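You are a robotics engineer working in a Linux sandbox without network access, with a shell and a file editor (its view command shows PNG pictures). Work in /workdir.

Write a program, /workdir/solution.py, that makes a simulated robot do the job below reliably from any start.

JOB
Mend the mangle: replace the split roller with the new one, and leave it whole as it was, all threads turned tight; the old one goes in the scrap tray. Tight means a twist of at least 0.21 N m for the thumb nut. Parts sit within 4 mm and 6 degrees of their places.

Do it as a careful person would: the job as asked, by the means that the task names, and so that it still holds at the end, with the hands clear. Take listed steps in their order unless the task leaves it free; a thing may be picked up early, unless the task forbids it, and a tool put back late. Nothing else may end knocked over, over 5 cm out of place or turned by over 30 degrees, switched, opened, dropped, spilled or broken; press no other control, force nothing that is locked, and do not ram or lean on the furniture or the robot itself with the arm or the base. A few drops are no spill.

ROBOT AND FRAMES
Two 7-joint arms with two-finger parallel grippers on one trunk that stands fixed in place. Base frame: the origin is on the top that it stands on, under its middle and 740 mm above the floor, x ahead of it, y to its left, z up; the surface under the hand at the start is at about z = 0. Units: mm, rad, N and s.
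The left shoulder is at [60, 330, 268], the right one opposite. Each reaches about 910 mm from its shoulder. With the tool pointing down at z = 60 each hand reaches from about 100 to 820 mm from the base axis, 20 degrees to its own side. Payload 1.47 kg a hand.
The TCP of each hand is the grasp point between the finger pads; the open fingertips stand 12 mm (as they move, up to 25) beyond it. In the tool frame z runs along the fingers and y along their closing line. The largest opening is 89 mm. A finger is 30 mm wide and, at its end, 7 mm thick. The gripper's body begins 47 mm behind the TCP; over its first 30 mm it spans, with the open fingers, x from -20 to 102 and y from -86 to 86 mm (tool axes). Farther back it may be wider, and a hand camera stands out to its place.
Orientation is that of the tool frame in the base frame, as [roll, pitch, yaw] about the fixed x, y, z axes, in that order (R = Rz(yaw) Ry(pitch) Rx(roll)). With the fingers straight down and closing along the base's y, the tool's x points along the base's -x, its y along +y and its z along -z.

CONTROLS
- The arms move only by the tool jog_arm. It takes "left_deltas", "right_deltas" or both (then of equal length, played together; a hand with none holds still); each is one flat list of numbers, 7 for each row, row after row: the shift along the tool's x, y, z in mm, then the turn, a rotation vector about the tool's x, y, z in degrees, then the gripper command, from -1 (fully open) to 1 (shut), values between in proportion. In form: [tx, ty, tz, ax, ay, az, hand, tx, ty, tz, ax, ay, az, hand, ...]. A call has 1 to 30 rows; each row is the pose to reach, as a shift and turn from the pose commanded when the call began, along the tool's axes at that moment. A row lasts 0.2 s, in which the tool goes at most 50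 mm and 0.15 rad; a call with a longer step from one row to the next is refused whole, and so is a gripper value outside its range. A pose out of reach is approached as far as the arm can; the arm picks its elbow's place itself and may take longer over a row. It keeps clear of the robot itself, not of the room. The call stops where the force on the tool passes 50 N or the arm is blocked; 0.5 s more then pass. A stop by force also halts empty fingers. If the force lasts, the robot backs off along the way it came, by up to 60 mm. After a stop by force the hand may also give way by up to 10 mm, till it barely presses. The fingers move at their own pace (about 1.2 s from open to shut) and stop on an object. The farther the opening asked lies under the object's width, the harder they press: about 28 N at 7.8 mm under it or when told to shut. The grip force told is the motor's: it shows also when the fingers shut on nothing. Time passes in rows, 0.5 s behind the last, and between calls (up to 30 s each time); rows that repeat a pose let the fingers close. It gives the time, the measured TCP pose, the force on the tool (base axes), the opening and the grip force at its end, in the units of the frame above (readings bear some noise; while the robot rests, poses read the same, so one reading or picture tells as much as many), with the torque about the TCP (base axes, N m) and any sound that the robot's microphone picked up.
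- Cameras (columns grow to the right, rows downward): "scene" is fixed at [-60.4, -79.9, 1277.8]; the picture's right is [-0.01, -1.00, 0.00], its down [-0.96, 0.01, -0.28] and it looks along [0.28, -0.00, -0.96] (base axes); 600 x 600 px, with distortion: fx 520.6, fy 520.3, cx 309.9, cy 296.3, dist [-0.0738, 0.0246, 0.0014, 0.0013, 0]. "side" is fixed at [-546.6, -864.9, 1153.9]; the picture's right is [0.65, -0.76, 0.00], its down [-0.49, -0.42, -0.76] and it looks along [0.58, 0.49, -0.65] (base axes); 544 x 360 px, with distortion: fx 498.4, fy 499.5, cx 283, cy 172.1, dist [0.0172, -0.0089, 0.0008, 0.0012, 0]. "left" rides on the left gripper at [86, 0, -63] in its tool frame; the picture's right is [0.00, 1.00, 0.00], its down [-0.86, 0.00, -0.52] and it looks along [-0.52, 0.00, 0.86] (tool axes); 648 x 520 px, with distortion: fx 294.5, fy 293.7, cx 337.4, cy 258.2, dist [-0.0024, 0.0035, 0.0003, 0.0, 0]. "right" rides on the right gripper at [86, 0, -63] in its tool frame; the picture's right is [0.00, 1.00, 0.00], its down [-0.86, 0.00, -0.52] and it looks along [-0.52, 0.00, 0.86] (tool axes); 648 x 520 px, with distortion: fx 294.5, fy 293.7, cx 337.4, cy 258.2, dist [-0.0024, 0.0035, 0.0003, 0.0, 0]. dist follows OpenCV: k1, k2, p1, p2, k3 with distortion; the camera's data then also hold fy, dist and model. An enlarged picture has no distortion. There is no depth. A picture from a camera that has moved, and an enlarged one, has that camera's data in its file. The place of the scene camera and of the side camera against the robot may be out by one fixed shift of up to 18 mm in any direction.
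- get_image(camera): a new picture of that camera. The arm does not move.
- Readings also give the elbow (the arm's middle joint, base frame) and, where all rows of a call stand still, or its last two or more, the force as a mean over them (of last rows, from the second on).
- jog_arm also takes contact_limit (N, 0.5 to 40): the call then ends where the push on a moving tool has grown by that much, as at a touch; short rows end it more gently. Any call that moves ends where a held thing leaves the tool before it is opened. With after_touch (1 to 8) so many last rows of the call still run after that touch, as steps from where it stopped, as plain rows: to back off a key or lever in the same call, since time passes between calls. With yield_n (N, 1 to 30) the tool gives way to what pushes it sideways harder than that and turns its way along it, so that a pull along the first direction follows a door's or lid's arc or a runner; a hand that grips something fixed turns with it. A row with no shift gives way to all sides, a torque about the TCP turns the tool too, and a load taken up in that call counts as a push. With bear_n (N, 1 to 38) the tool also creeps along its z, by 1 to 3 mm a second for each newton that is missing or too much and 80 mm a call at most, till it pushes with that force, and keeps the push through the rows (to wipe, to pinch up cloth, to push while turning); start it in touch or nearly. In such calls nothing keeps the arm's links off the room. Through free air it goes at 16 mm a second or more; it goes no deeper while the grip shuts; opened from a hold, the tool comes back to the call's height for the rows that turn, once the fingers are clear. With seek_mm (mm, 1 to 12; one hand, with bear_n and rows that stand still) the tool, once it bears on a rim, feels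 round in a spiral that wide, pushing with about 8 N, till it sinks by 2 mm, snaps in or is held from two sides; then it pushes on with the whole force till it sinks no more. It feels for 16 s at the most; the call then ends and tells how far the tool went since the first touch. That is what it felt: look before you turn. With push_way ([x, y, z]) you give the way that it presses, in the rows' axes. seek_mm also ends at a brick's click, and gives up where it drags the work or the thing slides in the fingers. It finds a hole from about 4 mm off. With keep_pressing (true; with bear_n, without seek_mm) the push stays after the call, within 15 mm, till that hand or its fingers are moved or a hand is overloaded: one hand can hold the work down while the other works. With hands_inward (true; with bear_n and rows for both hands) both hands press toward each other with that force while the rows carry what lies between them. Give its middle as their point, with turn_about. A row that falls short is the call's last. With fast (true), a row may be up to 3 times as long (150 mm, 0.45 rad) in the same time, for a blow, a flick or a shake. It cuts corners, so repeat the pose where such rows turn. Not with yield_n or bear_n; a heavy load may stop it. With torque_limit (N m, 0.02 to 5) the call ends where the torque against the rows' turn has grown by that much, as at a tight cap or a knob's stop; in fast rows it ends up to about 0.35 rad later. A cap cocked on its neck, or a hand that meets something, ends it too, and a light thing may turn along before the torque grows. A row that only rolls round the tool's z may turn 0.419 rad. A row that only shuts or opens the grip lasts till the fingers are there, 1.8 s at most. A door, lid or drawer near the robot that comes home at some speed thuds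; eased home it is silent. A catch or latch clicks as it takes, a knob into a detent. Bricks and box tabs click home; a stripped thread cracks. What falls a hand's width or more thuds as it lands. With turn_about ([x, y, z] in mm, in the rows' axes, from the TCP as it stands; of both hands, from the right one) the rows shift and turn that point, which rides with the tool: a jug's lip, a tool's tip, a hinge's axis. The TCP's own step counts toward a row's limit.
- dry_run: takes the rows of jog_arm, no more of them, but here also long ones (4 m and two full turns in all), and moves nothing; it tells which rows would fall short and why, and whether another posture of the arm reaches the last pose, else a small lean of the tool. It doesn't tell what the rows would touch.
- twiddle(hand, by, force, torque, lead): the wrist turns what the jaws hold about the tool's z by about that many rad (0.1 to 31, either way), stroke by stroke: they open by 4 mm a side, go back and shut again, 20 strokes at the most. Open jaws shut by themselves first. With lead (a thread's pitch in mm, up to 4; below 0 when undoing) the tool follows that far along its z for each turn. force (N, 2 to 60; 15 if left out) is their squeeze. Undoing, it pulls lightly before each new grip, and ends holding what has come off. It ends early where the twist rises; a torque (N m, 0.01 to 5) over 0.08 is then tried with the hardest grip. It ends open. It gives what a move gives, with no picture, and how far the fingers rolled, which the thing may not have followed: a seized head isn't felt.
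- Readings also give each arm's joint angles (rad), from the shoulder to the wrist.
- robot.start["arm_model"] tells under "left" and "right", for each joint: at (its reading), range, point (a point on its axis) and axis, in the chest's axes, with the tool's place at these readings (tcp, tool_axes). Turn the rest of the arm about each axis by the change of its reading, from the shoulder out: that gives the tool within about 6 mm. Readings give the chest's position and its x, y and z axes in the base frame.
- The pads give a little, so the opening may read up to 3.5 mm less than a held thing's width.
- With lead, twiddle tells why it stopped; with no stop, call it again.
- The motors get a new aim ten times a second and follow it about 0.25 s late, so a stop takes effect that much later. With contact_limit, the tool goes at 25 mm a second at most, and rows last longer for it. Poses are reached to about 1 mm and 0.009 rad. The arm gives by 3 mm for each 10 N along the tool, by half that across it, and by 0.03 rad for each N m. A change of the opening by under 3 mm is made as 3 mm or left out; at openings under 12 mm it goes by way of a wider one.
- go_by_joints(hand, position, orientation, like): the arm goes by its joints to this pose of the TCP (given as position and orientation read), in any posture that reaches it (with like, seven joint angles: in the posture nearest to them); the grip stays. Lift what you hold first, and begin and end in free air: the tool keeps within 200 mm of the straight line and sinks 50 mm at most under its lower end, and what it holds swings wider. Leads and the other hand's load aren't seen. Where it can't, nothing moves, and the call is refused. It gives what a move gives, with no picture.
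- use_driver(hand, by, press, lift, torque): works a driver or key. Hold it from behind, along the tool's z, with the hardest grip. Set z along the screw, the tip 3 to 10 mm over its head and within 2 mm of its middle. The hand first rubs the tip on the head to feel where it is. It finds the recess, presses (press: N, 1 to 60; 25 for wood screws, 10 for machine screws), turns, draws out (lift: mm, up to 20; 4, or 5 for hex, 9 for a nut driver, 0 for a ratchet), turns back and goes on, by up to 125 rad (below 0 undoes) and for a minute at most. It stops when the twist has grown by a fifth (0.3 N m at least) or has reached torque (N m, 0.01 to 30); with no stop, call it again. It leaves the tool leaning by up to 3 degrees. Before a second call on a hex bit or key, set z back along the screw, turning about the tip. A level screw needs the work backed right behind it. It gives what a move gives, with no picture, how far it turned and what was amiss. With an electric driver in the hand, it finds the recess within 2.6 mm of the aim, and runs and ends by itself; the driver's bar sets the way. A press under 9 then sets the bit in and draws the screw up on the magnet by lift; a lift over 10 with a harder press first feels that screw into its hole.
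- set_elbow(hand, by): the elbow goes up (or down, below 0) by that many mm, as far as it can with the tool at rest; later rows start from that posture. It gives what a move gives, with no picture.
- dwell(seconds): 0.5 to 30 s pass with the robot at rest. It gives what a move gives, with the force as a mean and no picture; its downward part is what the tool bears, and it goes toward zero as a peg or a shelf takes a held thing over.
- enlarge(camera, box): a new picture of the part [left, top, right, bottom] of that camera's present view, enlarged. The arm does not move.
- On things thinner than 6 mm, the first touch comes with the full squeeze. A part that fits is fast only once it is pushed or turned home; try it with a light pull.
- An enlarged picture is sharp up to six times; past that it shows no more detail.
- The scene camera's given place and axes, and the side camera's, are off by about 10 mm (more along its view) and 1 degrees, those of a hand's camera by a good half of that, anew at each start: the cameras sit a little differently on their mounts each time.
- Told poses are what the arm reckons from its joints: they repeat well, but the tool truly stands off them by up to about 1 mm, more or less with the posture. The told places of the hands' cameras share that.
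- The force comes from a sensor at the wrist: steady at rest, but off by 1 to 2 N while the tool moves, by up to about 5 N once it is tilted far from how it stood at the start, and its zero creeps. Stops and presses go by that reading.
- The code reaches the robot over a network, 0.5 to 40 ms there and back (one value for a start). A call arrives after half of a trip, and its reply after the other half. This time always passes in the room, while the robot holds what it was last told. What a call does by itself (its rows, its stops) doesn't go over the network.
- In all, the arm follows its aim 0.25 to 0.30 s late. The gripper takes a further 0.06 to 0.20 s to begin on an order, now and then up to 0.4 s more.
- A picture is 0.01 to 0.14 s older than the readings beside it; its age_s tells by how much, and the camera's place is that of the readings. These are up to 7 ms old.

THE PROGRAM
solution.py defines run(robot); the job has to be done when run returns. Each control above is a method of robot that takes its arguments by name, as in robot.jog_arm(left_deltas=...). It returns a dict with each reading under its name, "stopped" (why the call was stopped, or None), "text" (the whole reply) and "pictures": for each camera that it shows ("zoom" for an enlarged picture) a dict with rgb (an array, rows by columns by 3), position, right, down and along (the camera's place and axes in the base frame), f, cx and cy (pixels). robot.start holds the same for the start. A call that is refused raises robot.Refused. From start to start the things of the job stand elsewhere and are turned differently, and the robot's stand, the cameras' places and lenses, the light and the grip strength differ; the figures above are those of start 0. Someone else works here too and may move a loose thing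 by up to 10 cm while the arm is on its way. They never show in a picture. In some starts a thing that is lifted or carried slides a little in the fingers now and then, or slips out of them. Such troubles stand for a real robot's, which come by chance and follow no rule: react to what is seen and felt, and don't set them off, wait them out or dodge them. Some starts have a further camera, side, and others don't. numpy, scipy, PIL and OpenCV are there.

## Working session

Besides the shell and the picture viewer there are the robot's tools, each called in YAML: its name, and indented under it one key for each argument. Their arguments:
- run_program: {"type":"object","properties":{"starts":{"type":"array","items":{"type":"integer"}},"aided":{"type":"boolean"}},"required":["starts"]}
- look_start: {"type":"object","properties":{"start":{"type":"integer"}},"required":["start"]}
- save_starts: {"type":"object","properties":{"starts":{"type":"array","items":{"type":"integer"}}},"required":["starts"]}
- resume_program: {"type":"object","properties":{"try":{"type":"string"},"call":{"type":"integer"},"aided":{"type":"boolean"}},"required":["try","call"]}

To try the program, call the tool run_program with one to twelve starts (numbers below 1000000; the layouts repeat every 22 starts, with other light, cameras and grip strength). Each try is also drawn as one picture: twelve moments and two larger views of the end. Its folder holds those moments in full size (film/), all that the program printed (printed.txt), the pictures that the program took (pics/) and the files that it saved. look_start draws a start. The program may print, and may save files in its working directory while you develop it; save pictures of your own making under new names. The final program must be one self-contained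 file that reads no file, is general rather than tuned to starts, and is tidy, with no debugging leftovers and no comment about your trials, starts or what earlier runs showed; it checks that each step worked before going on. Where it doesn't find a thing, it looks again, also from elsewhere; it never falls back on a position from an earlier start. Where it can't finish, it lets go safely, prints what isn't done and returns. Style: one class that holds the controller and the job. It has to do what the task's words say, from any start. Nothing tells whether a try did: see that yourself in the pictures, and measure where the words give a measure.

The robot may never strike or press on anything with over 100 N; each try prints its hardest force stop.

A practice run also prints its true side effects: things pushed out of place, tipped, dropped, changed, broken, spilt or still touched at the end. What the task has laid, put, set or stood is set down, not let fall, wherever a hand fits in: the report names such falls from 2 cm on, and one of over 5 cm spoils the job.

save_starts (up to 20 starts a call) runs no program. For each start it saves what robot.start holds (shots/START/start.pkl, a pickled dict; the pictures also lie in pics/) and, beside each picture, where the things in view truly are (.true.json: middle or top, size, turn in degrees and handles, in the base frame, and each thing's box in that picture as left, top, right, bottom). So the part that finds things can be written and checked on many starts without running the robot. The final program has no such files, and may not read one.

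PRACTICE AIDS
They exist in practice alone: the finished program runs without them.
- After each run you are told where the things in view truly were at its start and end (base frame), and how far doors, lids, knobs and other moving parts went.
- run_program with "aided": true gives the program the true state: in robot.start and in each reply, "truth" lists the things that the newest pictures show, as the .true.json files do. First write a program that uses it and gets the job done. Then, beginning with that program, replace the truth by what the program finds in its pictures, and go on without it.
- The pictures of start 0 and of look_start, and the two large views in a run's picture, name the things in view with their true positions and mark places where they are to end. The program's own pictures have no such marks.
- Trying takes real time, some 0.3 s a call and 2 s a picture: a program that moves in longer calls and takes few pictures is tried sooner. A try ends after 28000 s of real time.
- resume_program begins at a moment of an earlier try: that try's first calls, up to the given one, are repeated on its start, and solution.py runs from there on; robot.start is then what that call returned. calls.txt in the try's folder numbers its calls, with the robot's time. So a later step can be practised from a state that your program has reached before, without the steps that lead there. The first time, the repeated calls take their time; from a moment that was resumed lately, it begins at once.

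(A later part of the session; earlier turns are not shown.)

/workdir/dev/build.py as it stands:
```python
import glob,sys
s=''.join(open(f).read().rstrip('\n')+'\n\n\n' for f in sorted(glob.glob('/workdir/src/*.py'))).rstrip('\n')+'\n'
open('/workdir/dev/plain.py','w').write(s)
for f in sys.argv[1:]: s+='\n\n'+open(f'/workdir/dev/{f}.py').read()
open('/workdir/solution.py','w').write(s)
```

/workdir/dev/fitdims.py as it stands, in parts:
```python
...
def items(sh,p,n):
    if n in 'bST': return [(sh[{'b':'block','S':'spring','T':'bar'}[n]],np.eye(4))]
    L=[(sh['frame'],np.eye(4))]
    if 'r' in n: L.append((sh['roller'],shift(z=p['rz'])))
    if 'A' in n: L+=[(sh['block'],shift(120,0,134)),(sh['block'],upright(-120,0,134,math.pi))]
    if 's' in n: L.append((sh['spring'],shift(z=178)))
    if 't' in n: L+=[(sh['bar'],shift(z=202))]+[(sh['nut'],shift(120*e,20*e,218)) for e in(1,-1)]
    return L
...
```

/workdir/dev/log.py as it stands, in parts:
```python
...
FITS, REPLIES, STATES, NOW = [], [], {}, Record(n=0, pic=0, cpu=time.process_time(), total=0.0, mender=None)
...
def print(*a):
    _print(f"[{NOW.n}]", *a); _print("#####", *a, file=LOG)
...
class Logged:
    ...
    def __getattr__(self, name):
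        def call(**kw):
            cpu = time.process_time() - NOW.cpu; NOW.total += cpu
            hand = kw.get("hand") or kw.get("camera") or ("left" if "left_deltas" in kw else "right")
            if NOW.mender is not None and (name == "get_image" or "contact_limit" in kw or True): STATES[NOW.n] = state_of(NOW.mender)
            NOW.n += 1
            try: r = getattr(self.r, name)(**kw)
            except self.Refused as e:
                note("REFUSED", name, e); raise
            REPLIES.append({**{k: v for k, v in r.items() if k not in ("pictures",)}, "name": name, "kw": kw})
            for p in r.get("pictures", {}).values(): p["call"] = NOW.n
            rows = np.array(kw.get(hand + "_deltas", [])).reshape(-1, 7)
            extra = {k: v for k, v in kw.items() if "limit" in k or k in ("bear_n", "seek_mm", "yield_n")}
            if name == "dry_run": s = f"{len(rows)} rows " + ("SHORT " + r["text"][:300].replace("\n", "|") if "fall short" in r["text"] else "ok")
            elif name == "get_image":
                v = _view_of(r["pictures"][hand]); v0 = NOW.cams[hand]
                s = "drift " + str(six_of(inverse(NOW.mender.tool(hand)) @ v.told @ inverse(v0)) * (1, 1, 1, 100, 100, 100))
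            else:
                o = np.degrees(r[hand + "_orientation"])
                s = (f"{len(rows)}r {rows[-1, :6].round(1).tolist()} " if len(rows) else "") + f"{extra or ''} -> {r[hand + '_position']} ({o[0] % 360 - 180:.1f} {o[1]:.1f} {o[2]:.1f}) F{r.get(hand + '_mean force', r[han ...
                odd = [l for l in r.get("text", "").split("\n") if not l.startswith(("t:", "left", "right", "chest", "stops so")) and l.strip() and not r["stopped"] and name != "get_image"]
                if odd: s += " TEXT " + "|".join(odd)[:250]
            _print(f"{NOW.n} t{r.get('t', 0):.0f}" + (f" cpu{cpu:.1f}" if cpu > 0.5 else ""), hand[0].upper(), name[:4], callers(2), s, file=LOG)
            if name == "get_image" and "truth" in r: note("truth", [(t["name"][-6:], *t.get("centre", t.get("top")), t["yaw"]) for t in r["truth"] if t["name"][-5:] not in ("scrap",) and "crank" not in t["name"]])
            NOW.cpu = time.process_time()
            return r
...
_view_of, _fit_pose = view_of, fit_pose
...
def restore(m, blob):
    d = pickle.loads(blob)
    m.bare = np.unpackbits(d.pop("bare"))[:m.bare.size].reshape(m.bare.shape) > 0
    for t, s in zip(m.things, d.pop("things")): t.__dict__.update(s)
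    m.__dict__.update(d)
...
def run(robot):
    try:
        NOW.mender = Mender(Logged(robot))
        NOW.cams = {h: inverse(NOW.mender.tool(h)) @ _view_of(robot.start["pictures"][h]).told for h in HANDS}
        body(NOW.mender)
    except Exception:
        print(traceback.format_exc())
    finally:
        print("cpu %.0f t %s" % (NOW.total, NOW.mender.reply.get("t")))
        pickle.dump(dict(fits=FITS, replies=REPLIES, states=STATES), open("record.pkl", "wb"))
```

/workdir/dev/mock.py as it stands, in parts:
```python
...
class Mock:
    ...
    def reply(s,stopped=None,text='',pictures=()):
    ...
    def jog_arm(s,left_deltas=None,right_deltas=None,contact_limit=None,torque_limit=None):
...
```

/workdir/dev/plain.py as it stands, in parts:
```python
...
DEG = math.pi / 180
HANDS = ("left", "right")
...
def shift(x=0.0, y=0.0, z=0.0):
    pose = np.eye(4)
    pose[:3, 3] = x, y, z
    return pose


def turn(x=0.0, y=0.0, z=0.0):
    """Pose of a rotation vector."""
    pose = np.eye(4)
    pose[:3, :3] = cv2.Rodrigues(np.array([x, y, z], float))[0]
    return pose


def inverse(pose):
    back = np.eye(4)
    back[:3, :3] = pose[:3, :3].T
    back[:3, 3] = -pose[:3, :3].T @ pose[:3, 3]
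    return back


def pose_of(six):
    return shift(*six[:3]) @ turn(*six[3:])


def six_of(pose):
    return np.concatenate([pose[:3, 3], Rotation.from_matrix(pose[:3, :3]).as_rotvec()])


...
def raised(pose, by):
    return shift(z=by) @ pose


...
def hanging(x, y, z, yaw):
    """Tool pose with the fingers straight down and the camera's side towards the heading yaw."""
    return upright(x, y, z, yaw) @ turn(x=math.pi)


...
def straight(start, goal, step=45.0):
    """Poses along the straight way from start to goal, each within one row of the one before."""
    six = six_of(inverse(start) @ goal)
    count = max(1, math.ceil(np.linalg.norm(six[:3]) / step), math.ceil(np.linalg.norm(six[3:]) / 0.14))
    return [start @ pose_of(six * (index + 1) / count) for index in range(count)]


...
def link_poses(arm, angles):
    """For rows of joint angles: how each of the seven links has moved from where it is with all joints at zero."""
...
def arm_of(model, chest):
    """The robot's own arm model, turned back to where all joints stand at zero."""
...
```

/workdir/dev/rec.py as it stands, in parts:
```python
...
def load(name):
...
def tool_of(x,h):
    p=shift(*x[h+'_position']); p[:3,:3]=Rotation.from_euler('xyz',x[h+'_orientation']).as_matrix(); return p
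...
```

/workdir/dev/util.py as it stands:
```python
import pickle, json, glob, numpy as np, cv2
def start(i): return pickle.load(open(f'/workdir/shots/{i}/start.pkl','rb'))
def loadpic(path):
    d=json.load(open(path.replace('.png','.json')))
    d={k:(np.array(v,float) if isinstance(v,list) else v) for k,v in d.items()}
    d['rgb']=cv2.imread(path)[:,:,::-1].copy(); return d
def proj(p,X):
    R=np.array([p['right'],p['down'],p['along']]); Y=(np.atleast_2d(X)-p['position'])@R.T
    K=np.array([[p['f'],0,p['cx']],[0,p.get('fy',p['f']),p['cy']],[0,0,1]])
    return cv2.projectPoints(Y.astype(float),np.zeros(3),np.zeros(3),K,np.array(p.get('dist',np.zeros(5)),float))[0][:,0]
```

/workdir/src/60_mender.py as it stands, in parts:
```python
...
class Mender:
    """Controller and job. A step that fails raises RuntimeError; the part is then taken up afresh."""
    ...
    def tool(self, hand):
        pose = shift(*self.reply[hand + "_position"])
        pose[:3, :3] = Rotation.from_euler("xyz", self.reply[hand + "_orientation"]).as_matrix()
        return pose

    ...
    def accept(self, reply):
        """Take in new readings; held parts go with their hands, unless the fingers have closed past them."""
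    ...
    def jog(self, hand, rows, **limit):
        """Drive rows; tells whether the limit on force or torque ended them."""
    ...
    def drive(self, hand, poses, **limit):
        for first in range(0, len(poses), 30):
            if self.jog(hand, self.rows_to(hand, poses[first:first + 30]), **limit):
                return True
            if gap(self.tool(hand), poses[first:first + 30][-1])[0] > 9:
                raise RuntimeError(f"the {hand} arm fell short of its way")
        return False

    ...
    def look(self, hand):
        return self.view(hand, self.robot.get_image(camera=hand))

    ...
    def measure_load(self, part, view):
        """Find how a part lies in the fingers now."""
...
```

```bash
cd /workdir; python3 - <<'E'
import sys; sys.path.insert(0,'/workdir/dev')
from rec import *
r=load('012'); x0=r.replies[0]
chest=shift(*x0['chest position']); arm=arm_of(x0['arm_model']['left'],chest)
def jac(q):
    links=link_poses(arm,q); tool=links[6]@arm.tool
    axes=np.einsum('jab,jb->ja',links[:,:3,:3],arm.axes); pts=np.einsum('jab,jb->ja',links[:,:3,:3],arm.points)+links[:,:3,3]
    return np.c_[np.cross(axes,tool[:3,3]-pts),axes].T
cmd=tool_of(x0,'left'); q0=np.array(x0['left_joint angles']); 
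np.set_printoptions(precision=1,suppress=True,linewidth=220,sign=' ')
for i,x in enumerate(r.replies):
    if x.get('name')=='jog_arm' and 'left_deltas' in x['kw']:
        rows=np.array(x['kw']['left_deltas']).reshape(-1,7); rows[:,3:6]*=DEG
        prev=cmd@pose_of(rows[-2,:6]) if len(rows)>1 else cmd
        cmd=cmd@pose_of(rows[-1,:6]); T=tool_of(x,'left'); q=np.array(x['left_joint angles'])
        if x['stopped']: cmd=T; print(i,'stop',x['stopped'][:300] if i<60 else ''); q0=q; continue
        d=lambda A,B: np.r_[A[:3,3]-B[:3,3],Rotation.from_matrix(A[:3,:3]@B[:3,:3].T).as_rotvec()]
        J=jac(q); S=np.diag([1/300]*3+[1]*3); Ji=np.linalg.pinv(S@J)@S
        e=d(T,cmd)
        if 20<i<112: print('%3d'%i,'err',e[:3],e[3:]*1000,' dq_cmd',np.clip(Ji@d(cmd,prev)*1000,-99,99).round().astype(int),' dq',np.clip((q-q0)*1000,-99,99).round().astype(int),'eq',(Ji@e*1000).round().astype(int))
        q0=q
    elif x.get('name')=='go_by_joints': cmd=tool_of(x,'left')
E
```

```text
 22 err [-0.2  0.3  0.1] [-4.6 -0.5 -2.9]  dq_cmd [ 0  0  0  0  0  0  0]  dq [-97 -99 -13  99  51  99  99] eq [ 1 -5 -3  2  1 -1 -3]
 25 err [-0.4 -0.2  0. ] [ 1.5  2.9  0.3]  dq_cmd [  6 -32  10  99  11 -74  -1]  dq [ 12 -36  13  99  12 -92  14] eq [ 0  3  0 -2  1  2  1]
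 26 err [-0.5  0.5  0.1] [-2.9 -4.4  2.4]  dq_cmd [  1  -3   2  14   2 -11   0]  dq [  3 -51  14  99  16 -88  -5] eq [  0 -10   1   4   0   1   3]
 27 err [-0.6 -0.4  0.1] [ 4.2 -0.   1.5]  dq_cmd [ 0 12 -1 -5  1  1 -2]  dq [  0  23   1 -11   0   2  -2] eq [ 0  4  5 -2  1  1  4]
 28 err [-0.4 -0.1  0.3] [ 0.2  4.6  0.7]  dq_cmd [  0 -13  -3   6  -1  -1  -1]  dq [ -1 -11  -8   6   0   0  -5] eq [ 0  3 -2 -2  2  3  0]
 29 err [-0.6  0.4  0.2] [ 1.9 -4.4  2.7]  dq_cmd [ 0  0  0  0  0  0  0]  dq [ 1 -8  5  3  0  0  3] eq [ 0 -5  5  1  0  2  5]
 30 err [-0.6  0.2  0.2] [ 1.9 -4.4  2.7]  dq_cmd [ 0  0  0  0  0  0  0]  dq [ 0 -2  0  2  0  0  0] eq [ 0 -4  5  0  0  2  5]
 33 err [-1.4  0.4 -0.1] [-1.2  5.3 -4.5]  dq_cmd [ 0  0  0  0  0  0  0]  dq [ 99 -14 -99  -4 -99  16 -99] eq [ 2 -4 -2  1  4  3 -3]
 34 err [-0.7  0.3 -0.1] [-1.2  5.3 -4.5]  dq_cmd [ 0  0  0  0  0  0  0]  dq [ 0  0  0  0  0  0  0] eq [ 2 -2 -4  0  2  2 -4]
 35 err [-0.3  0.3 -0.1] [-1.2  5.3 -4.5]  dq_cmd [ 0  0  0  0  0  0  0]  dq [ 0  0  0  0  0  0  0] eq [ 1 -1 -5  0  1  2 -5]
 36 err [-0.3  0.2  0.2] [ 1.7 -2.2 -0.4]  dq_cmd [-99 -56  62 -11  68  56  99]  dq [-99 -99  99 -28  99  99  99] eq [ 1 -3  1  0 -1  1  1]
 37 err [-0.4 -0.1  0.2] [-3.3 -2.5  5.6]  dq_cmd [-99 -57  62 -11  68  56  99]  dq [ 2  0 -4 -1  0  0  5] eq [ 0 -6 -1  2  2  1  5]
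 38 err [-0.3 -0.1 -0. ] [ 1.7 -2.2  0.6]  dq_cmd [-99 -56  61 -12  68  57  99]  dq [-10  -2   7  -4   3   5 -10] eq [ 1 -2  2  0  0  1  2]
 39 err [-0.5 -0.2 -0.2] [ 1.7 -2.2  0.6]  dq_cmd [-99 -56  61 -12  68  56  99]  dq [ 3  4 -2 -3 -3  0  3] eq [ 1 -3  3  0  1  1  3]
 40 err [-0.3  0.   0.4] [-1.2 -4.3  1.6]  dq_cmd [-99 -56  62 -11  68  56  99]  dq [ 4  0 -7 -2 -4  0  4] eq [ 1 -6  0  1  0  1  2]
 41 err [-0.4 -0.3  0.2] [-1.3 -2.4  3.6]  dq_cmd [-99 -56  62 -11  68  56  99]  dq [-4  2  0 -4  0  3  0] eq [ 0 -4  1  1  2  1  4]
 42 err [-0.5 -0.3 -0.5] [ 0.   1.6  3.8]  dq_cmd [-99 -16  84  -3  78  16  99]  dq [ 99  99 -99  25 -99 -99 -99] eq [ 0  0  2  1  3  0  4]
 43 err [ 0.5 -0.  -0.6] [ 0.1  3.6 -1.2]  dq_cmd [ 0  1  0 -3  0  2  0]  dq [  0   3  -6 -12  -3   7  -5] eq [ 0  4 -3  0  0 -1 -3]
 44 err [ 0.4  0.1  0. ] [ 0.   1.6 -0.2]  dq_cmd [ -1   4  -2 -14  -2  10   0]  dq [ -3   7  -3 -30  -4  23  -2] eq [-1  2 -2 -1 -1  0 -1]
 45 err [-0.1  0.4 -0.6] [ 0.   1.6 -0.2]  dq_cmd [ -4  22  -8 -63  -6  43  -1]  dq [ -7  18  -4 -59  -5  44  -1] eq [ 0 -1 -1  2  0  0 -1]
 46 err [-0.1  0.3 -0.1] [-0.5 -0.4 -2.8]  dq_cmd [ 0  0  0  0  0  0  0]  dq [-12  99 -99 -70 -99 -99 -99] eq [ 0 -1  0  1  0 -1 -3]
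 48 err [-0.1 -0.  -0.2] [ 0.3  0.3 -4.4]  dq_cmd [ -1  75   7   5  35 -79 -26]  dq [ -2  99   9  28  52 -99 -38] eq [ 0  0  0  0  0  0 -4]
49 stop stopped in row 10 (left hand): the force on the tool changed by as much as was asked; the commanded pose now lies on the row's line, as far along as the tool got
 50 err [ 0.   0.1 -0.1] [ 0.  0.  0.]  dq_cmd [ 0  0  0  0  0  0  0]  dq [ 0  0  0  0  0  0  0] eq [ 0  0  0  0  0  0  0]
 51 err [-0.3  0.7 -0.2] [ 0.  0.  0.]  dq_cmd [ 0  0  0  0  0  0  0]  dq [-12 -99   2 -42 -86  99  63] eq [-1 -2 -1  2 -1 -1 -1]
 52 err [-1.1  1.2 -0.1] [ 1.8 -3.7 -4.4]  dq_cmd [ 0  0  0  0  0  0  0]  dq [ 99 -84  99 -99  65  99 -99] eq [ 1 -5  2  5 -3  0 -1]
 55 err [-1.   1.5  0.3] [ 2.3 -1.1 -5.3]  dq_cmd [  1  11   3  84   0 -95   1]  dq [ -7  11   5  99   9 -99  -5] eq [ 1 -5  1  3 -1  3 -3]
 56 err [-1.   1.4 -0.7] [ 4.7  1.4 -6.2]  dq_cmd [  0   3   0  10   0 -13   0]  dq [ -3  22   7  91   0 -99   0] eq [ 1 -1  0  2  0  4 -5]
 57 err [-1.   1.3  0.3] [-4.  -3.  -8.1]  dq_cmd [ 0 -4  0  1 -1 -1  2]  dq [  0 -12   2   7  -2 -10   2] eq [ 1 -9  0  9  0 -5 -7]
 58 err [-0.7  1.3  0.3] [-1.5 -0.5 -1. ]  dq_cmd [ 0  8  0 -7  0  9  2]  dq [ -2  11   0 -10   2  12   6] eq [ 0 -6  0  6  1 -1 -1]
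 59 err [-0.5  1.1  0.3] [ 1.  1. -2.]  dq_cmd [ 1 -3  0  3 -1 -4 -6]  dq [ 2  0 -2  0  0  0 -8] eq [ 0 -3  0  2  1  2 -3]
 60 err [-0.4  1.1  0.3] [ 1.  1. -2.]  dq_cmd [ 0  0  0  0  0  0  0]  dq [ 0  0  0  0  0  0  0] eq [ 0 -3 -1  2  1  2 -3]
 63 err [-0.5  2.1  0.1] [ 2.6  1.3 -7.4]  dq_cmd [ 0  0  0  0  0  0  0]  dq [ 96   0 -91   3 -20   0 -99] eq [ 0 -5 -1  4  1  4 -8]
 64 err [-0.5  1.8  0.1] [ 2.6  1.3 -7.4]  dq_cmd [ 0  0  0  0  0  0  0]  dq [ 0  0  0  0  0  0  0] eq [ 1 -4 -1  3  0  4 -8]
 65 err [-0.5  1.4  0.1] [ 2.6  1.3 -7.4]  dq_cmd [ 0  0  0  0  0  0  0]  dq [ 0  0  0  0  0  0  0] eq [ 1 -3 -1  2  0  4 -8]
 66 err [-0.6  1.1  0.1] [ 0.6  1.4 -7.3]  dq_cmd [ 0  0  0  0  0  0  0]  dq [ 0  0  0  0  0  0  0] eq [ 1 -3 -1  3  1  1 -8]
 67 err [-0.5  0.9 -0.1] [-5.2 -3.4 -2.6]  dq_cmd [-41  -3  39  -1   7   2  99]  dq [-99 -26  99   4  81  -2  99] eq [ 1 -9 -1  9  3 -7 -4]
 68 err [-0.4  1.1 -0.2] [-3.2 -3.2 -4.6]  dq_cmd [-41  -3  39  -1   7   2  99]  dq [ 14   1 -12  -4  -4   4   0] eq [ 1 -8 -1  8  1 -5 -6]
 69 err [-0.4  1.2  0.1] [-1.2 -3.  -2.6]  dq_cmd [-41  -3  39  -2   8   3  99]  dq [-8  0  7 -3  0  5  1] eq [ 1 -7  0  6  0 -2 -3]
 70 err [-0.5  1.6 -0.5] [-4.2 -3.5 -0.6]  dq_cmd [-42  -3  40  -2   7   3  99]  dq [-11  -5  11   3   5  -2  -3] eq [  1 -10  -1  12   3  -7  -3]
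 71 err [-0.5  1.   0.5] [-2.9 -5.4 -0.6]  dq_cmd [-42  -3  39  -2   7   3  99]  dq [ 7  2 -7 -7 -3  6  3] eq [ 1 -8  0  7  0 -4  0]
 72 err [-0.6  1.3 -0.4] [-2.9 -5.4 -5.6]  dq_cmd [-42  -3  40  -2   8   3  99]  dq [-9 -2  8  2  3  1 -7] eq [ 2 -9  0 10  0 -7 -5]
 73 err [-0.7  1.2  0.1] [-2.8 -2.6  0.6]  dq_cmd [-38  -2  36  -1   6   1  99]  dq [ 99  12 -99  -2 -38   0 -99] eq [ 1 -8  0  8  1 -4  1]
 74 err [-0.6  1.5 -0.1] [-4.8 -2.7 -0.4]  dq_cmd [ 0 -1  0 -2  0  3  0]  dq [ 0 -3 -2 -7  0 11 -4] eq [  1 -10  -1  11   2  -7  -2]
 75 err [-0.7  1.7 -0.3] [-4.8 -2.7 -0.4]  dq_cmd [  0  -2  -1 -11   0  14   0]  dq [ -2  -5   0 -22   2  26  -2] eq [  1 -11  -1  12   2  -7  -2]
 76 err [-0.5  1.3  0.3] [-4.8 -2.7 -0.4]  dq_cmd [ -1  -6  -3 -52   0  58  -1]  dq [ -3  -7   0 -53   0  61   0] eq [ 0 -9 -1  9  2 -6 -2]
 77 err [ 0.4  0.8  0.1] [-0.8  0.7 -2.4]  dq_cmd [ 0  0  0  0  0  0  0]  dq [-99  99 -99  99 -86 -99 -99] eq [-2 -1  0  1  2  0 -6]
 79 err [ 0.1  0.  -0.1] [-2.5  1.  -5.4]  dq_cmd [  0  56   0   4   0 -61   0]  dq [ 69  99 -68  31  21 -99 -14] eq [-3  0  2  1  3 -2 -9]
80 stop 
 81 err [ 0.  0.  0.] [-1.  -1.7 -2. ]  dq_cmd [ 0  0  0  0  0  0  0]  dq [ 0  0  0  0  0 -2  0] eq [ 0 -1  0  2 -1 -3 -1]
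 82 err [-0.4  0.4  0.3] [-1.  -1.7 -0. ]  dq_cmd [ 0  0  0  0  0  0  0]  dq [ -9 -99   8 -35  -1  99   0] eq [ 0 -3  0  4 -1 -2  1]
 83 err [-1.4 -0.5 -0.8] [ 0.6 -7.6 -0.8]  dq_cmd [ 0  0  0  0  0  0  0]  dq [ 99 -99  98  54  52  99 -99] eq [ 1 -2  7  4 -4 -4  7]
 86 err [-0.7 -0.7 -0.3] [ 5.4 -5.7 -0.3]  dq_cmd [  2   9   4  76   3 -85   0]  dq [ -3   7   2  99  10 -99  -9] eq [ 0  4  6 -3 -5  1  7]
 87 err [-0.4 -0.5 -0.7] [ 3.3 -1.6  0.3]  dq_cmd [  0   4   1  10   0 -14   0]  dq [  0  17   9  99  11 -99  -3] eq [ 0  4  3 -1 -2  0  4]
 88 err [-0.5 -0.4 -0.6] [ 1.3 -2.5  1.3]  dq_cmd [ 0  0  0  0  0  0  0]  dq [ 0  0  0  0  0  0  0] eq [ 0  1  3  1 -1 -2  5]
 89 err [-1.  -0.5  0. ] [-0.8 -3.5  1.3]  dq_cmd [  0  -2  -1 -11   0  13   0]  dq [ -6 -26  -4 -85  -2  99  -2] eq [ 1 -2  4  1 -1 -2  6]
 90 err [-0.6 -0.7 -0.3] [-0.8 -3.5  1.3]  dq_cmd [ -2  -1  -3 -55  -3  58   0]  dq [ -3  -4  -2 -51  -2  56  -2] eq [ 0  0  4  1 -1 -3  5]
 91 err [-0.8  0.2  0.8] [-0.8 -5.1  0.4]  dq_cmd [ 0  0  0  0  0  0  0]  dq [-99  99 -99 -99  51 -99 -99] eq [ 3 -7 -1  8 -4 -6  4]
 93 err [-0.8  0.8  1.2] [-2.5 -4.7  4.8]  dq_cmd [-11  53  15   4  25 -55 -18]  dq [-33  99  38  17  58 -99 -37] eq [ 2 -8 -2  9  0 -7  4]
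94 stop 
 95 err [ 0.4 -0.1  0. ] [ 0.  0.  0.]  dq_cmd [ 0  0  0  0  0  0  0]  dq [ 0  1  0 -2  0  0  0] eq [ 0  1  0 -2  0  1  0]
 96 err [ 0.3  0.8 -0.1] [-0.1 -2.  -0. ]  dq_cmd [ 0  0  0  0  0  0  0]  dq [ 14 -99 -26 -31 -85  99  57] eq [ 0 -1 -1  2 -1 -3 -1]
 97 err [ 0.4  1.  -0.9] [-0.2 -0.7 -1.9]  dq_cmd [ 0  0  0  0  0  0  0]  dq [ 99 -99  99  99 -26  99  99] eq [ 0 -3 -1  5 -1 -2 -3]
100 err [-0.1  0.4  0.2] [ 4.4  1.3 -1.9]  dq_cmd [  2  16   6  83   5 -99   0]  dq [ -2  13  12  99  10 -99   0] eq [ 0  2  0 -3 -1  5 -1]
101 err [ 0.2  0.2 -0. ] [-0.1  3.5 -3. ]  dq_cmd [ 0 -5 -1  8  0 -7 -2]  dq [  0  -6  -5   9   2 -11  -7] eq [ 1  1 -3 -1  1  1 -5]
102 err [-0.2  0.6 -0.8] [-4.8 -1.4 -4. ]  dq_cmd [  0   5   1  11   1 -16   0]  dq [  0  21  15  98   3 -99   6] eq [ 2 -6 -2  8  1 -6 -5]
103 err [ 0.7  0.9 -0.2] [-0.2  0.7  5. ]  dq_cmd [-1  7 -2 -8  1  7 -1]  dq [ -5  13  -1 -14   0  14   3] eq [-2 -2 -1  2  0  0  2]
104 err [-0.2  0.3 -0.5] [-4.9 -4.2  3. ]  dq_cmd [ 4 -5  0  6  1 -6 -6]  dq [  5 -11   3  10   0 -14  -5] eq [ 0 -7  2  7  0 -7  4]
105 err [ 0.7  0.6 -0.4] [-0.4 -2.2  1. ]  dq_cmd [-2  5 -3 -5  0  7 -2]  dq [-2 11 -5 -9  0 12 -5] eq [-1 -2  0  3 -2 -2  0]
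106 err [ 0.4  1.  -0.6] [-4.8  1.1 -1. ]  dq_cmd [ 1 -5  2  4  2 -4  4]  dq [ 2 -9 -2  7  6 -7 -2] eq [ 0 -6 -4  7  2 -4 -5]
107 err [ 0.1 -0.  -0.5] [-4.8  1.1 -1. ]  dq_cmd [ 0  0  0  0  0  0  0]  dq [ 0  3  2 -1  0  0  2] eq [ 1 -3 -3  4  2 -5 -4]
108 err [ 0.1  0.5 -0.3] [-4.9  0.1 -1. ]  dq_cmd [  0  -3  -1 -11  -1  14   0]  dq [ 18 -24 -21 -63 -14  88  10] eq [ 0 -5 -2  5  1 -4 -3]
109 err [-0.4  0.5 -0.5] [-4.9  0.1 -1. ]  dq_cmd [ -1   0  -2 -49  -2  49   1]  dq [ -7 -14  -4 -99  -4  99   0] eq [ 1 -6 -2  6  2 -4 -2]
110 err [-0.6  0.8 -1.4] [-2.8  1.  -1. ]  dq_cmd [ -2  51  -1 -99  -4  99   5]  dq [-26  99  -1 -99 -10  99   4] eq [ 1 -7 -1  9  2 -5 -2]
116 stop 
132 stop 
147 stop 
163 stop 
169 stop 
182 stop 
187 stop 
201 stop 
206 stop 
219 stop 
```

```bash
cd /workdir; python3 dev/rec.py 012 1.0 3 21:TRAY 21:LEAF 159:TRAY 21:REST 2>&1
```

```text
(no output)
```

View /workdir/pics/m.png

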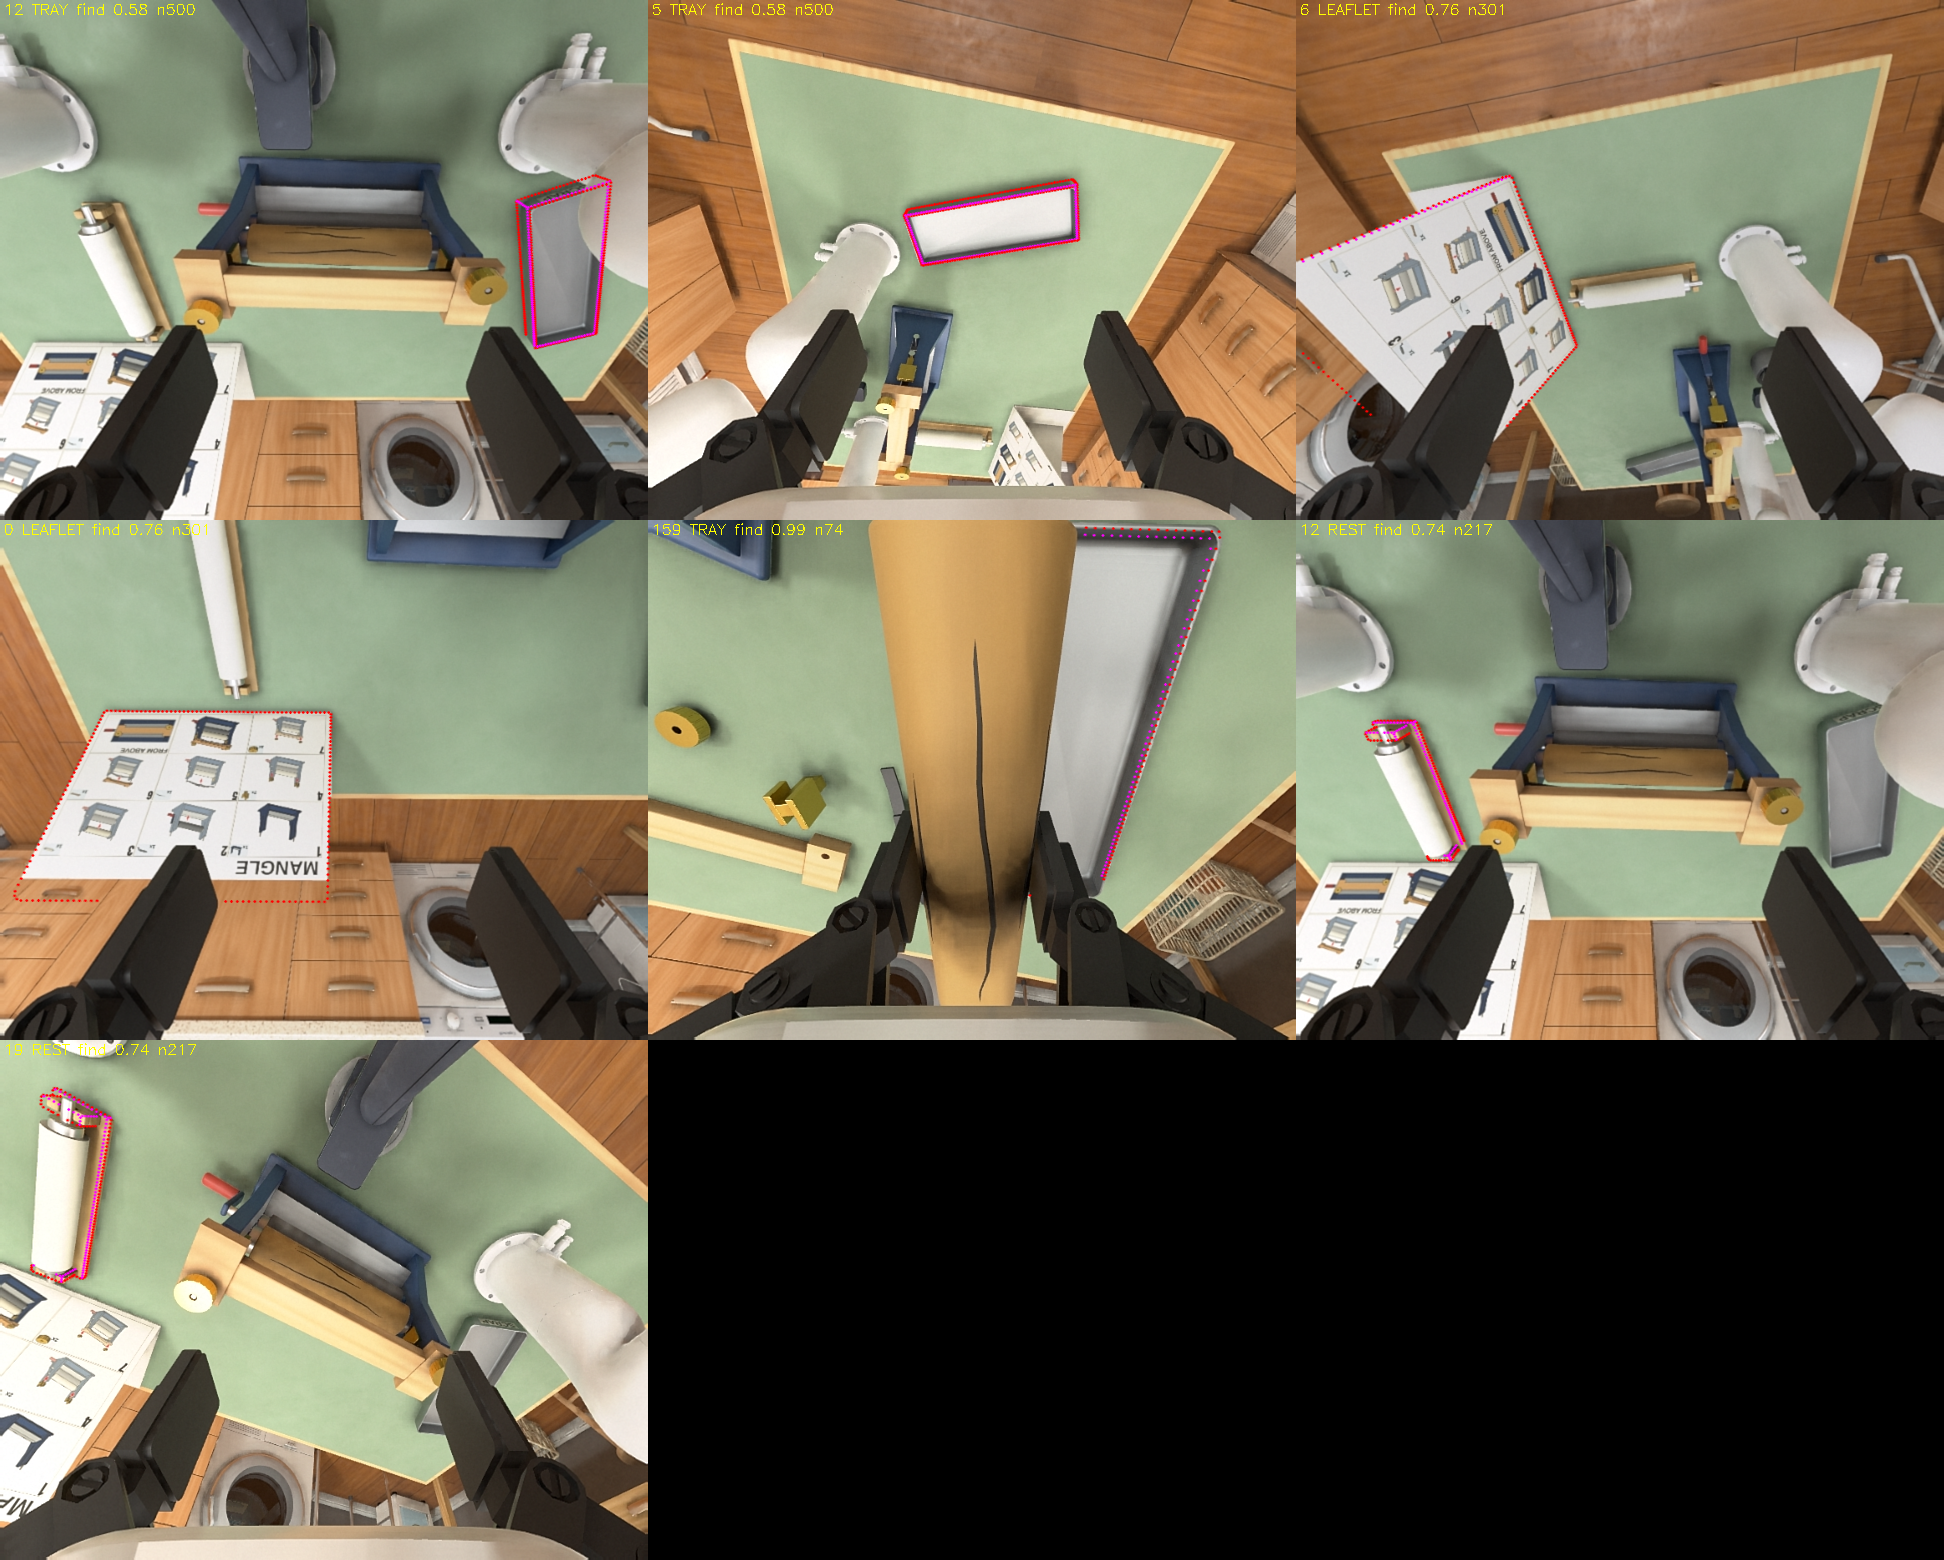

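```bash
cd /workdir; cat > dev/mkresume.py <<'E'
import sys,pickle,base64,zlib,glob
d=glob.glob(f'/workdir/runs/{sys.argv[1]}*')[0]; n=int(sys.argv[2])
rec=pickle.load(open(d+'/record.pkl','rb'))
start={k:v for k,v in rec['replies'][0].items() if k in('arm_model','chest position','chest axes')}
blob=base64.b64encode(zlib.compress(pickle.dumps((n,start,rec['states'][n])))).decode()
open('/workdir/dev/state.py','w').write(f'''import base64, zlib
def run(robot):
    NOW.n, start, blob = pickle.loads(zlib.decompress(base64.b64decode("{blob}")))
    try:
        r = Logged(robot); r.start = {{**start, **robot.start}}; REPLIES[0].update(start, first=NOW.n)
        NOW.mender = Mender(r); restore(NOW.mender, blob)
        body(NOW.mender)
    except Exception:
        print(traceback.format_exc())
    finally:
        print("cpu %.0f t %s" % (NOW.total, NOW.mender.reply.get("t")))
        pickle.dump(dict(fits=FITS, replies=REPLIES, states=STATES), open("record.pkl", "wb"))
''')
print(d.split('/')[-1],n)
E
python3 - <<'E'
p='/workdir/dev/log.py'; s=open(p).read()
s=s.replace('''                v = _view_of(r["pictures"][hand]); v0 = NOW.cams[hand]
                s = "drift " + str(six_of(inverse(NOW.mender.tool(hand)) @ v.told @ inverse(v0)) * (1, 1, 1, 100, 100, 100))
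''','''                s = ""
''').replace('''        NOW.cams = {h: inverse(NOW.mender.tool(h)) @ _view_of(robot.start["pictures"][h]).told for h in HANDS}
''','')
s=s.replace('''{str(r['stopped'] or '')[:60]}''','''{str(r['stopped'] or '').replace('stopped in row ', 'STOP ')[:(7 if 'as much as was asked' in str(r['stopped']) else 400)]}''')
s=s.replace('[:250]','[:400]')
open(p,'w').write(s)
E
cat > dev/e1.py <<'E'
def body(m):
    h = "left"; bar = m.stack[2]
    seat = hanging(174.3, 22.5, 228.7, -91.6 * DEG)
    for dx, dy, yaw in [(0, 0, 0), (0.9, 0, 0), (0, 1.0, 0), (0, 0, 0.5), (1.5, 1, 0.3), (-2, 1.5, -0.6), (0, -1, 1.0)]:
        print("offset", dx, dy, yaw)
        aim = shift(dx, dy) @ seat @ turn(z=yaw * DEG)
        m.drive(h, straight(m.tool(h), raised(aim, 45), 20))
        m.drive(h, straight(m.tool(h), raised(aim, 35), 20))
        if m.drive(h, [raised(aim, z) for z in np.arange(33.5, 25, -1.5)], contact_limit=3):
            m.accept(m.robot.jog_arm(left_deltas=[0, 0, 0, 0, 0, 0, 1], bear_n=8, seek_mm=3))
        m.jog(h, [[0, 0, 0, 0, 0, 0, 0]] * 2)
        t = m.tool(h)
        m.drive(h, straight(t, raised(t, 270 - t[2, 3]), 10))
    m.measure_load(bar, m.look(h))
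E
python3 dev/mkresume.py 012 90; python3 dev/build.py log state e1
```

```text
012_start4 90
```

resume_program:
  try: "012_start4"
  call: 90
  aided: true

```text
start 4: the program ran to its end; ended at 272 s after 38 calls; force stops 0; side effects: mg yoke is still touched; picture: runs/013_start4/film.png
truly, at the start (base frame, mm): mangle frame middle [175.0, 55.0, 117.0], turned -92.0 degrees; crank roller middle [174.0, 24.0, 64.0], turned -92.0 degrees; new roller middle [300.0, -300.0, 34.0], turned 0.0 degrees; bearing block middle [179.0, 175.0, 160.0], turned 88.0 degrees; bearing block middle [171.0, -65.0, 160.0], turned -92.0 degrees; leaf spring middle [175.0, 55.0, 190.0], turned -92.0 degrees; top bar middle [175.0, 55.0, 210.0], turned -92.0 degrees; thumb nut middle [158.0, 176.0, 227.0], turned -92.0 degrees; thumb nut middle [192.0, -65.0, 227.0], turned -92.0 degrees; split roller middle [175.0, 55.0, 129.0], turned -92.0 degrees; scrap top [294.0, 433.0, 4.0], turned -70.0 degrees
truly, at the end (base frame, mm): mangle frame middle [175.0, 55.0, 117.0], turned -92.0 degrees; crank roller middle [174.0, 24.0, 64.0], turned -92.0 degrees; new roller middle [300.0, -300.0, 34.0], turned 0.0 degrees; bearing block middle [179.0, 175.0, 160.0], turned 88.0 degrees; bearing block middle [171.0, -65.0, 160.0], turned -92.0 degrees; leaf spring middle [175.0, 55.0, 190.0], turned -92.0 degrees; top bar middle [176.0, 54.0, 255.0], turned -93.0 degrees; thumb nut middle [375.0, 132.0, 9.0], turned -48.0 degrees; thumb nut middle [376.0, -11.0, 9.0], turned -53.0 degrees; split roller middle [175.0, 55.0, 129.0], turned -92.0 degrees; scrap top [294.0, 433.0, 4.0], turned -70.0 degrees; roller rest middle [300.0, -300.0, 19.0],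 turned -90.0 degrees
[90] offset 0 0 0
[95] offset 0.9 0 0
[100] offset 0 1.0 0
[105] offset 0 0 0.5
[110] offset 1.5 1 0.3
[116] offset -2 1.5 -0.6
[122] offset 0 -1 1.0
[128] cpu 0 t 272.5
```

```bash
cd /workdir; cut -c1-520 runs/013*/log.txt
```

```text
##### offset 0 0 0
91 t229 L jog_ _run_code>body 1r [0.2, 0.4, 10.2, 0.3, -0.4, -0.0]  -> [173.3, 22.4, 273.2] (-0.3 0.1 -91.6) F[-0.3, -0.6, -1.1] T[0.05, -0.04, 0.01] w36.1 
92 t230 L jog_ _run_code>body 1r [-0.1, -1.0, 9.5, 0.3, 0.1, -0.0]  -> [174.2, 22.2, 264.1] (0.3 -0.1 -91.6) F[-0.4, -0.6, -0.9] T[0.03, -0.05, 0.0] w36.1 
93 t231 L jog_ _run_code>body 6r [-0.3, -0.0, 9.4, -0.3, -0.1, -0.0] {'contact_limit': 3} -> [174.4, 22.6, 254.6] (0.2 -0.1 -91.6) F[-0.8, -0.5, -1.4] T[0.04, -0.11, 0.01] w36.1 
94 t232 L jog_ _run_code>body 2r [0.0, 0.0, 0.0, 0.0, 0.0, 0.0]  -> [174.5, 22.7, 254.8] (0.3 -0.1 -91.6) F[-0.41, -0.43, -1.21] T[0.03, -0.07, 0.0] w36.1 
95 t233 L jog_ _run_code>body 2r [0.0, -0.1, -15.2, 0.0, 0.0, 0.0]  -> [174.6, 22.8, 269.7] (-0.2 0.3 -91.6) F[-0.4, -0.6, -1.1] T[0.05, -0.06, 0.0] w36.1 
##### offset 0.9 0 0
96 t234 L jog_ _run_code>body 1r [0.3, -0.6, -4.0, 0.2, 0.3, -0.0]  -> [175.1, 22.4, 273.1] (0.3 0.2 -91.6) F[-0.5, -0.3, -1.3] T[0.01, -0.07, 0.0] w36.1 
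97 t235 L jog_ _run_code>body 1r [-0.1, -0.0, 9.4, -0.3, 0.2, -0.0]  -> [175.7, 22.4, 264.3] (-0.2 -0.4 -91.6) F[-0.5, -0.5, -1.1] T[0.03, -0.06, 0.01] w36.1 
98 t236 L jog_ _run_code>body 6r [-0.2, 0.5, 9.6, 0.2, -0.4, -0.0] {'contact_limit': 3} -> [174.6, 22.8, 254.7] (0.3 0.0 -91.6) F[-0.5, -0.8, -1.1] T[0.07, -0.07, 0.0] w36.1 
99 t238 L jog_ _run_code>body 2r [0.0, 0.0, 0.0, 0.0, 0.0, 0.0]  -> [174.7, 22.7, 255.0] (0.3 0.0 -91.6) F[-0.37, -0.63, -1.1] T[0.05, -0.03, 0.0] w36.1 
100 t238 L jog_ _run_code>body 2r [0.0, -0.1, -15.0, 0.0, 0.0, 0.0]  -> [174.7, 22.4, 269.8] (0.4 -0.1 -91.6) F[-0.4, -0.8, -1.2] T[0.08, -0.06, -0.01] w36.1 
##### offset 0 1.0 0
101 t239 L jog_ _run_code>body 1r [-1.1, 0.4, -3.9, -0.4, -0.1, -0.0]  -> [174.9, 23.6, 273.1] (-0.1 0.4 -91.6) F[-0.4, -0.7, -1.5] T[0.06, -0.05, 0.0] w36.1 
102 t240 L jog_ _run_code>body 1r [0.2, 0.6, 9.4, 0.1, 0.4, -0.0]  -> [173.4, 23.4, 264.0] (-0.2 -0.1 -91.5) F[-0.4, -0.6, -1.0] T[0.05, -0.07, 0.0] w36.1 
103 t242 L jog_ _run_code>body 6r [-0.1, -0.9, 9.3, 0.2, -0.1, 0.1] {'contact_limit': 3} -> [174.6, 23.5, 254.9] (-0.2 -0.1 -91.6) F[-0.4, -0.5, -1.1] T[0.03, -0.06, 0.0] w36.1 
104 t243 L jog_ _run_code>body 2r [0.0, 0.0, 0.0, 0.0, 0.0, 0.0]  -> [174.7, 23.3, 255.2] (-0.2 -0.1 -91.6) F[-0.39, -0.44, -0.99] T[0.02, -0.04, 0.0] w36.1 
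105 t244 L jog_ _run_code>body 2r [0.0, 0.1, -14.8, 0.0, 0.0, 0.0]  -> [174.7, 23.3, 270.2] (-0.1 -0.2 -91.5) F[-0.6, -0.7, -1.1] T[0.06, -0.08, 0.0] w36.1 
##### offset 0 0 0.5
106 t244 L jog_ _run_code>body 1r [0.8, 0.4, -3.5, 0.1, -0.2, 0.6]  -> [174.1, 22.7, 273.3] (-0.2 0.3 -92.1) F[-0.3, -0.5, -1.6] T[0.04, -0.04, 0.0] w36.1 
107 t245 L jog_ _run_code>body 1r [0.2, -0.2, 9.6, 0.2, 0.3, 0.0]  -> [174.1, 22.5, 263.5] (0.3 -0.3 -92.1) F[-0.2, -0.3, -1.2] T[0.01, -0.05, -0.01] w36.1 
108 t247 L jog_ _run_code>body 6r [-0.1, -0.2, 8.8, -0.3, -0.3, 0.0] {'contact_limit': 3} -> [174.2, 22.5, 254.8] (0.3 0.1 -92.0) F[-0.6, -0.3, -1.1] T[0.01, -0.05, 0.04] w36.1 
109 t248 L jog_ _run_code>body 2r [0.0, 0.0, 0.0, 0.0, 0.0, 0.0]  -> [174.2, 22.4, 255.0] (0.3 0.1 -92.0) F[-0.68, -0.36, -1.03] T[0.02, -0.04, 0.04] w36.1 
110 t249 L jog_ _run_code>body 2r [-0.0, -0.1, -15.0, 0.0, 0.0, 0.0]  -> [175.2, 22.6, 270.1] (0.3 0.1 -92.1) F[-0.4, -0.7, -1.2] T[0.06, -0.06, 0.0] w36.1 
##### offset 1.5 1 0.3
111 t250 L jog_ _run_code>body 1r [-0.9, -0.6, -3.6, -0.3, 0.1, -0.2]  -> [175.5, 23.5, 273.4] (-0.2 0.0 -92.1) F[-0.5, -0.5, -1.4] T[0.03, -0.08, 0.0] w36.1 
112 t250 L jog_ _run_code>body 1r [-0.0, -0.3, 9.7, 0.2, 0.0, -0.2]  -> [175.8, 23.3, 263.8] (-0.3 0.0 -91.6) F[-0.5, -0.4, -1.2] T[0.02, -0.08, 0.01] w36.1 
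113 t252 L jog_ _run_code>body 6r [-0.2, -0.0, 9.1, 0.3, -0.0, 0.3] {'contact_limit': 3} -> [175.7, 23.4, 258.0] (0.1 0.5 -92.1) F[-0.7, -1.1, -1.5] T[0.04, -0.07, -0.03] w36.1 STOP 6 
114 t256 L jog_ _run_code>body 1r [0, 0, 0, 0, 0, 0] {'bear_n': 8, 'seek_mm': 3} -> [175.8, 21.0, 240.6] (-0.1 3.3 -92.5) F[-0.93, -1.87, 3.0] T[-0.2, -0.19, 0.0] w36.1 STOP 1 (left hand): it sank and bears again, or is held from two sides; the commanded pose is now the measured one
115 t257 L jog_ _run_code>body 2r [0.0, 0.0, 0.0, 0.0, 0.0, 0.0]  -> [175.7, 20.9, 240.6] (-0.1 3.1 -92.5) F[-0.58, -0.53, 0.74] T[-0.08, -0.06, 0.01] w36.1 
116 t259 L jog_ _run_code>body 3r [-1.6, 0.0, -29.4, 0.0, 0.0, 0.0]  -> [176.1, 21.3, 269.9] (-0.1 3.2 -92.5) F[-0.8, -0.8, -1.2] T[-0.02, -0.09, -0.03] w36.1 
##### offset -2 1.5 -0.6
117 t259 L jog_ _run_code>body 1r [-2.7, 3.9, -3.6, 0.0, 3.2, -1.5]  -> [171.9, 23.4, 273.9] (-0.3 0.3 -90.8) F[-0.3, -0.3, -1.3] T[0.01, -0.05, 0.0] w36.1 
118 t260 L jog_ _run_code>body 1r [-0.6, -0.4, 10.2, 0.3, 0.3, 0.2]  -> [172.2, 23.6, 264.6] (0.3 -0.7 -91.3) F[-0.5, -2.0, 0.6] T[-0.14, -0.11, -0.01] w36.1 
119 t261 L jog_ _run_code>body 6r [-0.5, -0.0, 9.9, -0.3, -0.7, -0.3] {'contact_limit': 3} -> [172.4, 23.0, 263.2] (-0.1 0.1 -91.2) F[0.0, -7.4, -3.4] T[0.02, -0.05, -0.09] w36.1 STOP 3 
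120 t265 L jog_ _run_code>body 1r [0, 0, 0, 0, 0, 0] {'bear_n': 8, 'seek_mm': 3} -> [172.5, 21.0, 240.2] (0.4 2.8 -91.0) F[-0.95, -4.0, 2.61] T[0.44, -0.07, 0.0] w36.1 STOP 1 (left hand): it sank and bears again, or is held from two sides; the commanded pose is now the measured one
121 t266 L jog_ _run_code>body 2r [0.0, 0.0, 0.0, 0.0, 0.0, 0.0]  -> [172.5, 20.8, 240.2] (0.4 2.7 -91.0) F[-0.63, -0.7, 0.8] T[-0.05, -0.12, -0.01] w36.1 
122 t267 L jog_ _run_code>body 3r [-1.4, -0.2, -29.8, 0.0, 0.0, 0.0]  -> [172.0, 21.1, 270.5] (0.4 2.7 -91.0) F[-0.7, -0.6, -1.0] T[0.02, -0.09, -0.01] w36.1 
##### offset 0 -1 1.0
123 t268 L jog_ _run_code>body 1r [-0.6, -2.3, -3.2, -0.3, 2.7, 1.6]  -> [174.7, 21.6, 273.6] (-0.3 0.2 -92.7) F[-0.6, -0.5, -1.3] T[0.03, -0.08, 0.0] w36.1 
124 t269 L jog_ _run_code>body 1r [0.1, 0.3, 9.9, 0.3, 0.2, -0.1]  -> [174.9, 21.4, 263.7] (0.3 0.1 -92.6) F[-0.7, -0.5, -1.1] T[0.02, -0.1, 0.01] w36.1 
125 t271 L jog_ _run_code>body 6r [-0.1, 0.6, 9.0, -0.3, 0.1, 0.0] {'contact_limit': 3} -> [174.1, 21.6, 254.0] (-0.2 0.0 -92.5) F[-0.2, 0.2, -0.8] T[0.0, -0.07, 0.04] w36.1 
126 t272 L jog_ _run_code>body 2r [0.0, 0.0, 0.0, 0.0, 0.0, 0.0]  -> [174.1, 21.6, 254.1] (-0.2 0.1 -92.5) F[-0.49, 0.47, -0.96] T[0.04, -0.11, 0.03] w36.1 
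127 t272 L jog_ _run_code>body 2r [-0.0, 0.1, -15.9, 0.0, 0.0, 0.0]  -> [174.0, 21.3, 270.4] (-0.1 -0.2 -92.6) F[-0.5, -0.4, -1.1] T[0.02, -0.07, 0.0] w36.1 
128 t0 L get_ body>look 
      truth [(' frame', 175.0, 55.0, 117.0, -92.0), ('roller', 300.0, -300.0, 34.0, 0.0), (' block', 179.0, 175.0, 160.0, 88.0), (' block', 171.0, -65.0, 160.0, -92.0), ('spring', 175.0, 55.0, 190.0, -92.0), ('op bar', 176.0, 54.0, 255.0, -93.0), ('mb nut', 375.0, 132.0, 9.0, -48.0), ('mb nut', 376.0, -11.0, 9.0, -53.0), ('roller', 175.0, 55.0, 129.0, -92.0), ('r rest', 300.0, -300.0, 19.0, -90.0)]
      fit measure_load BAR [128] (176.0 54.0 246.4 | 0.2 -4.3 87.4) moved [ 0.8  -0.52  3.14] [ 0.07 -4.45 -0.05] share 0.88 n 137
      fit measure_load BAR [128] (175.9 54.1 247.4 | 0.2 -4.8 87.4) moved [ 0.88 -0.44  4.07] [ 0.14 -4.98  0.  ] share 0.91 n 135
##### cpu 0 t 272.5
```

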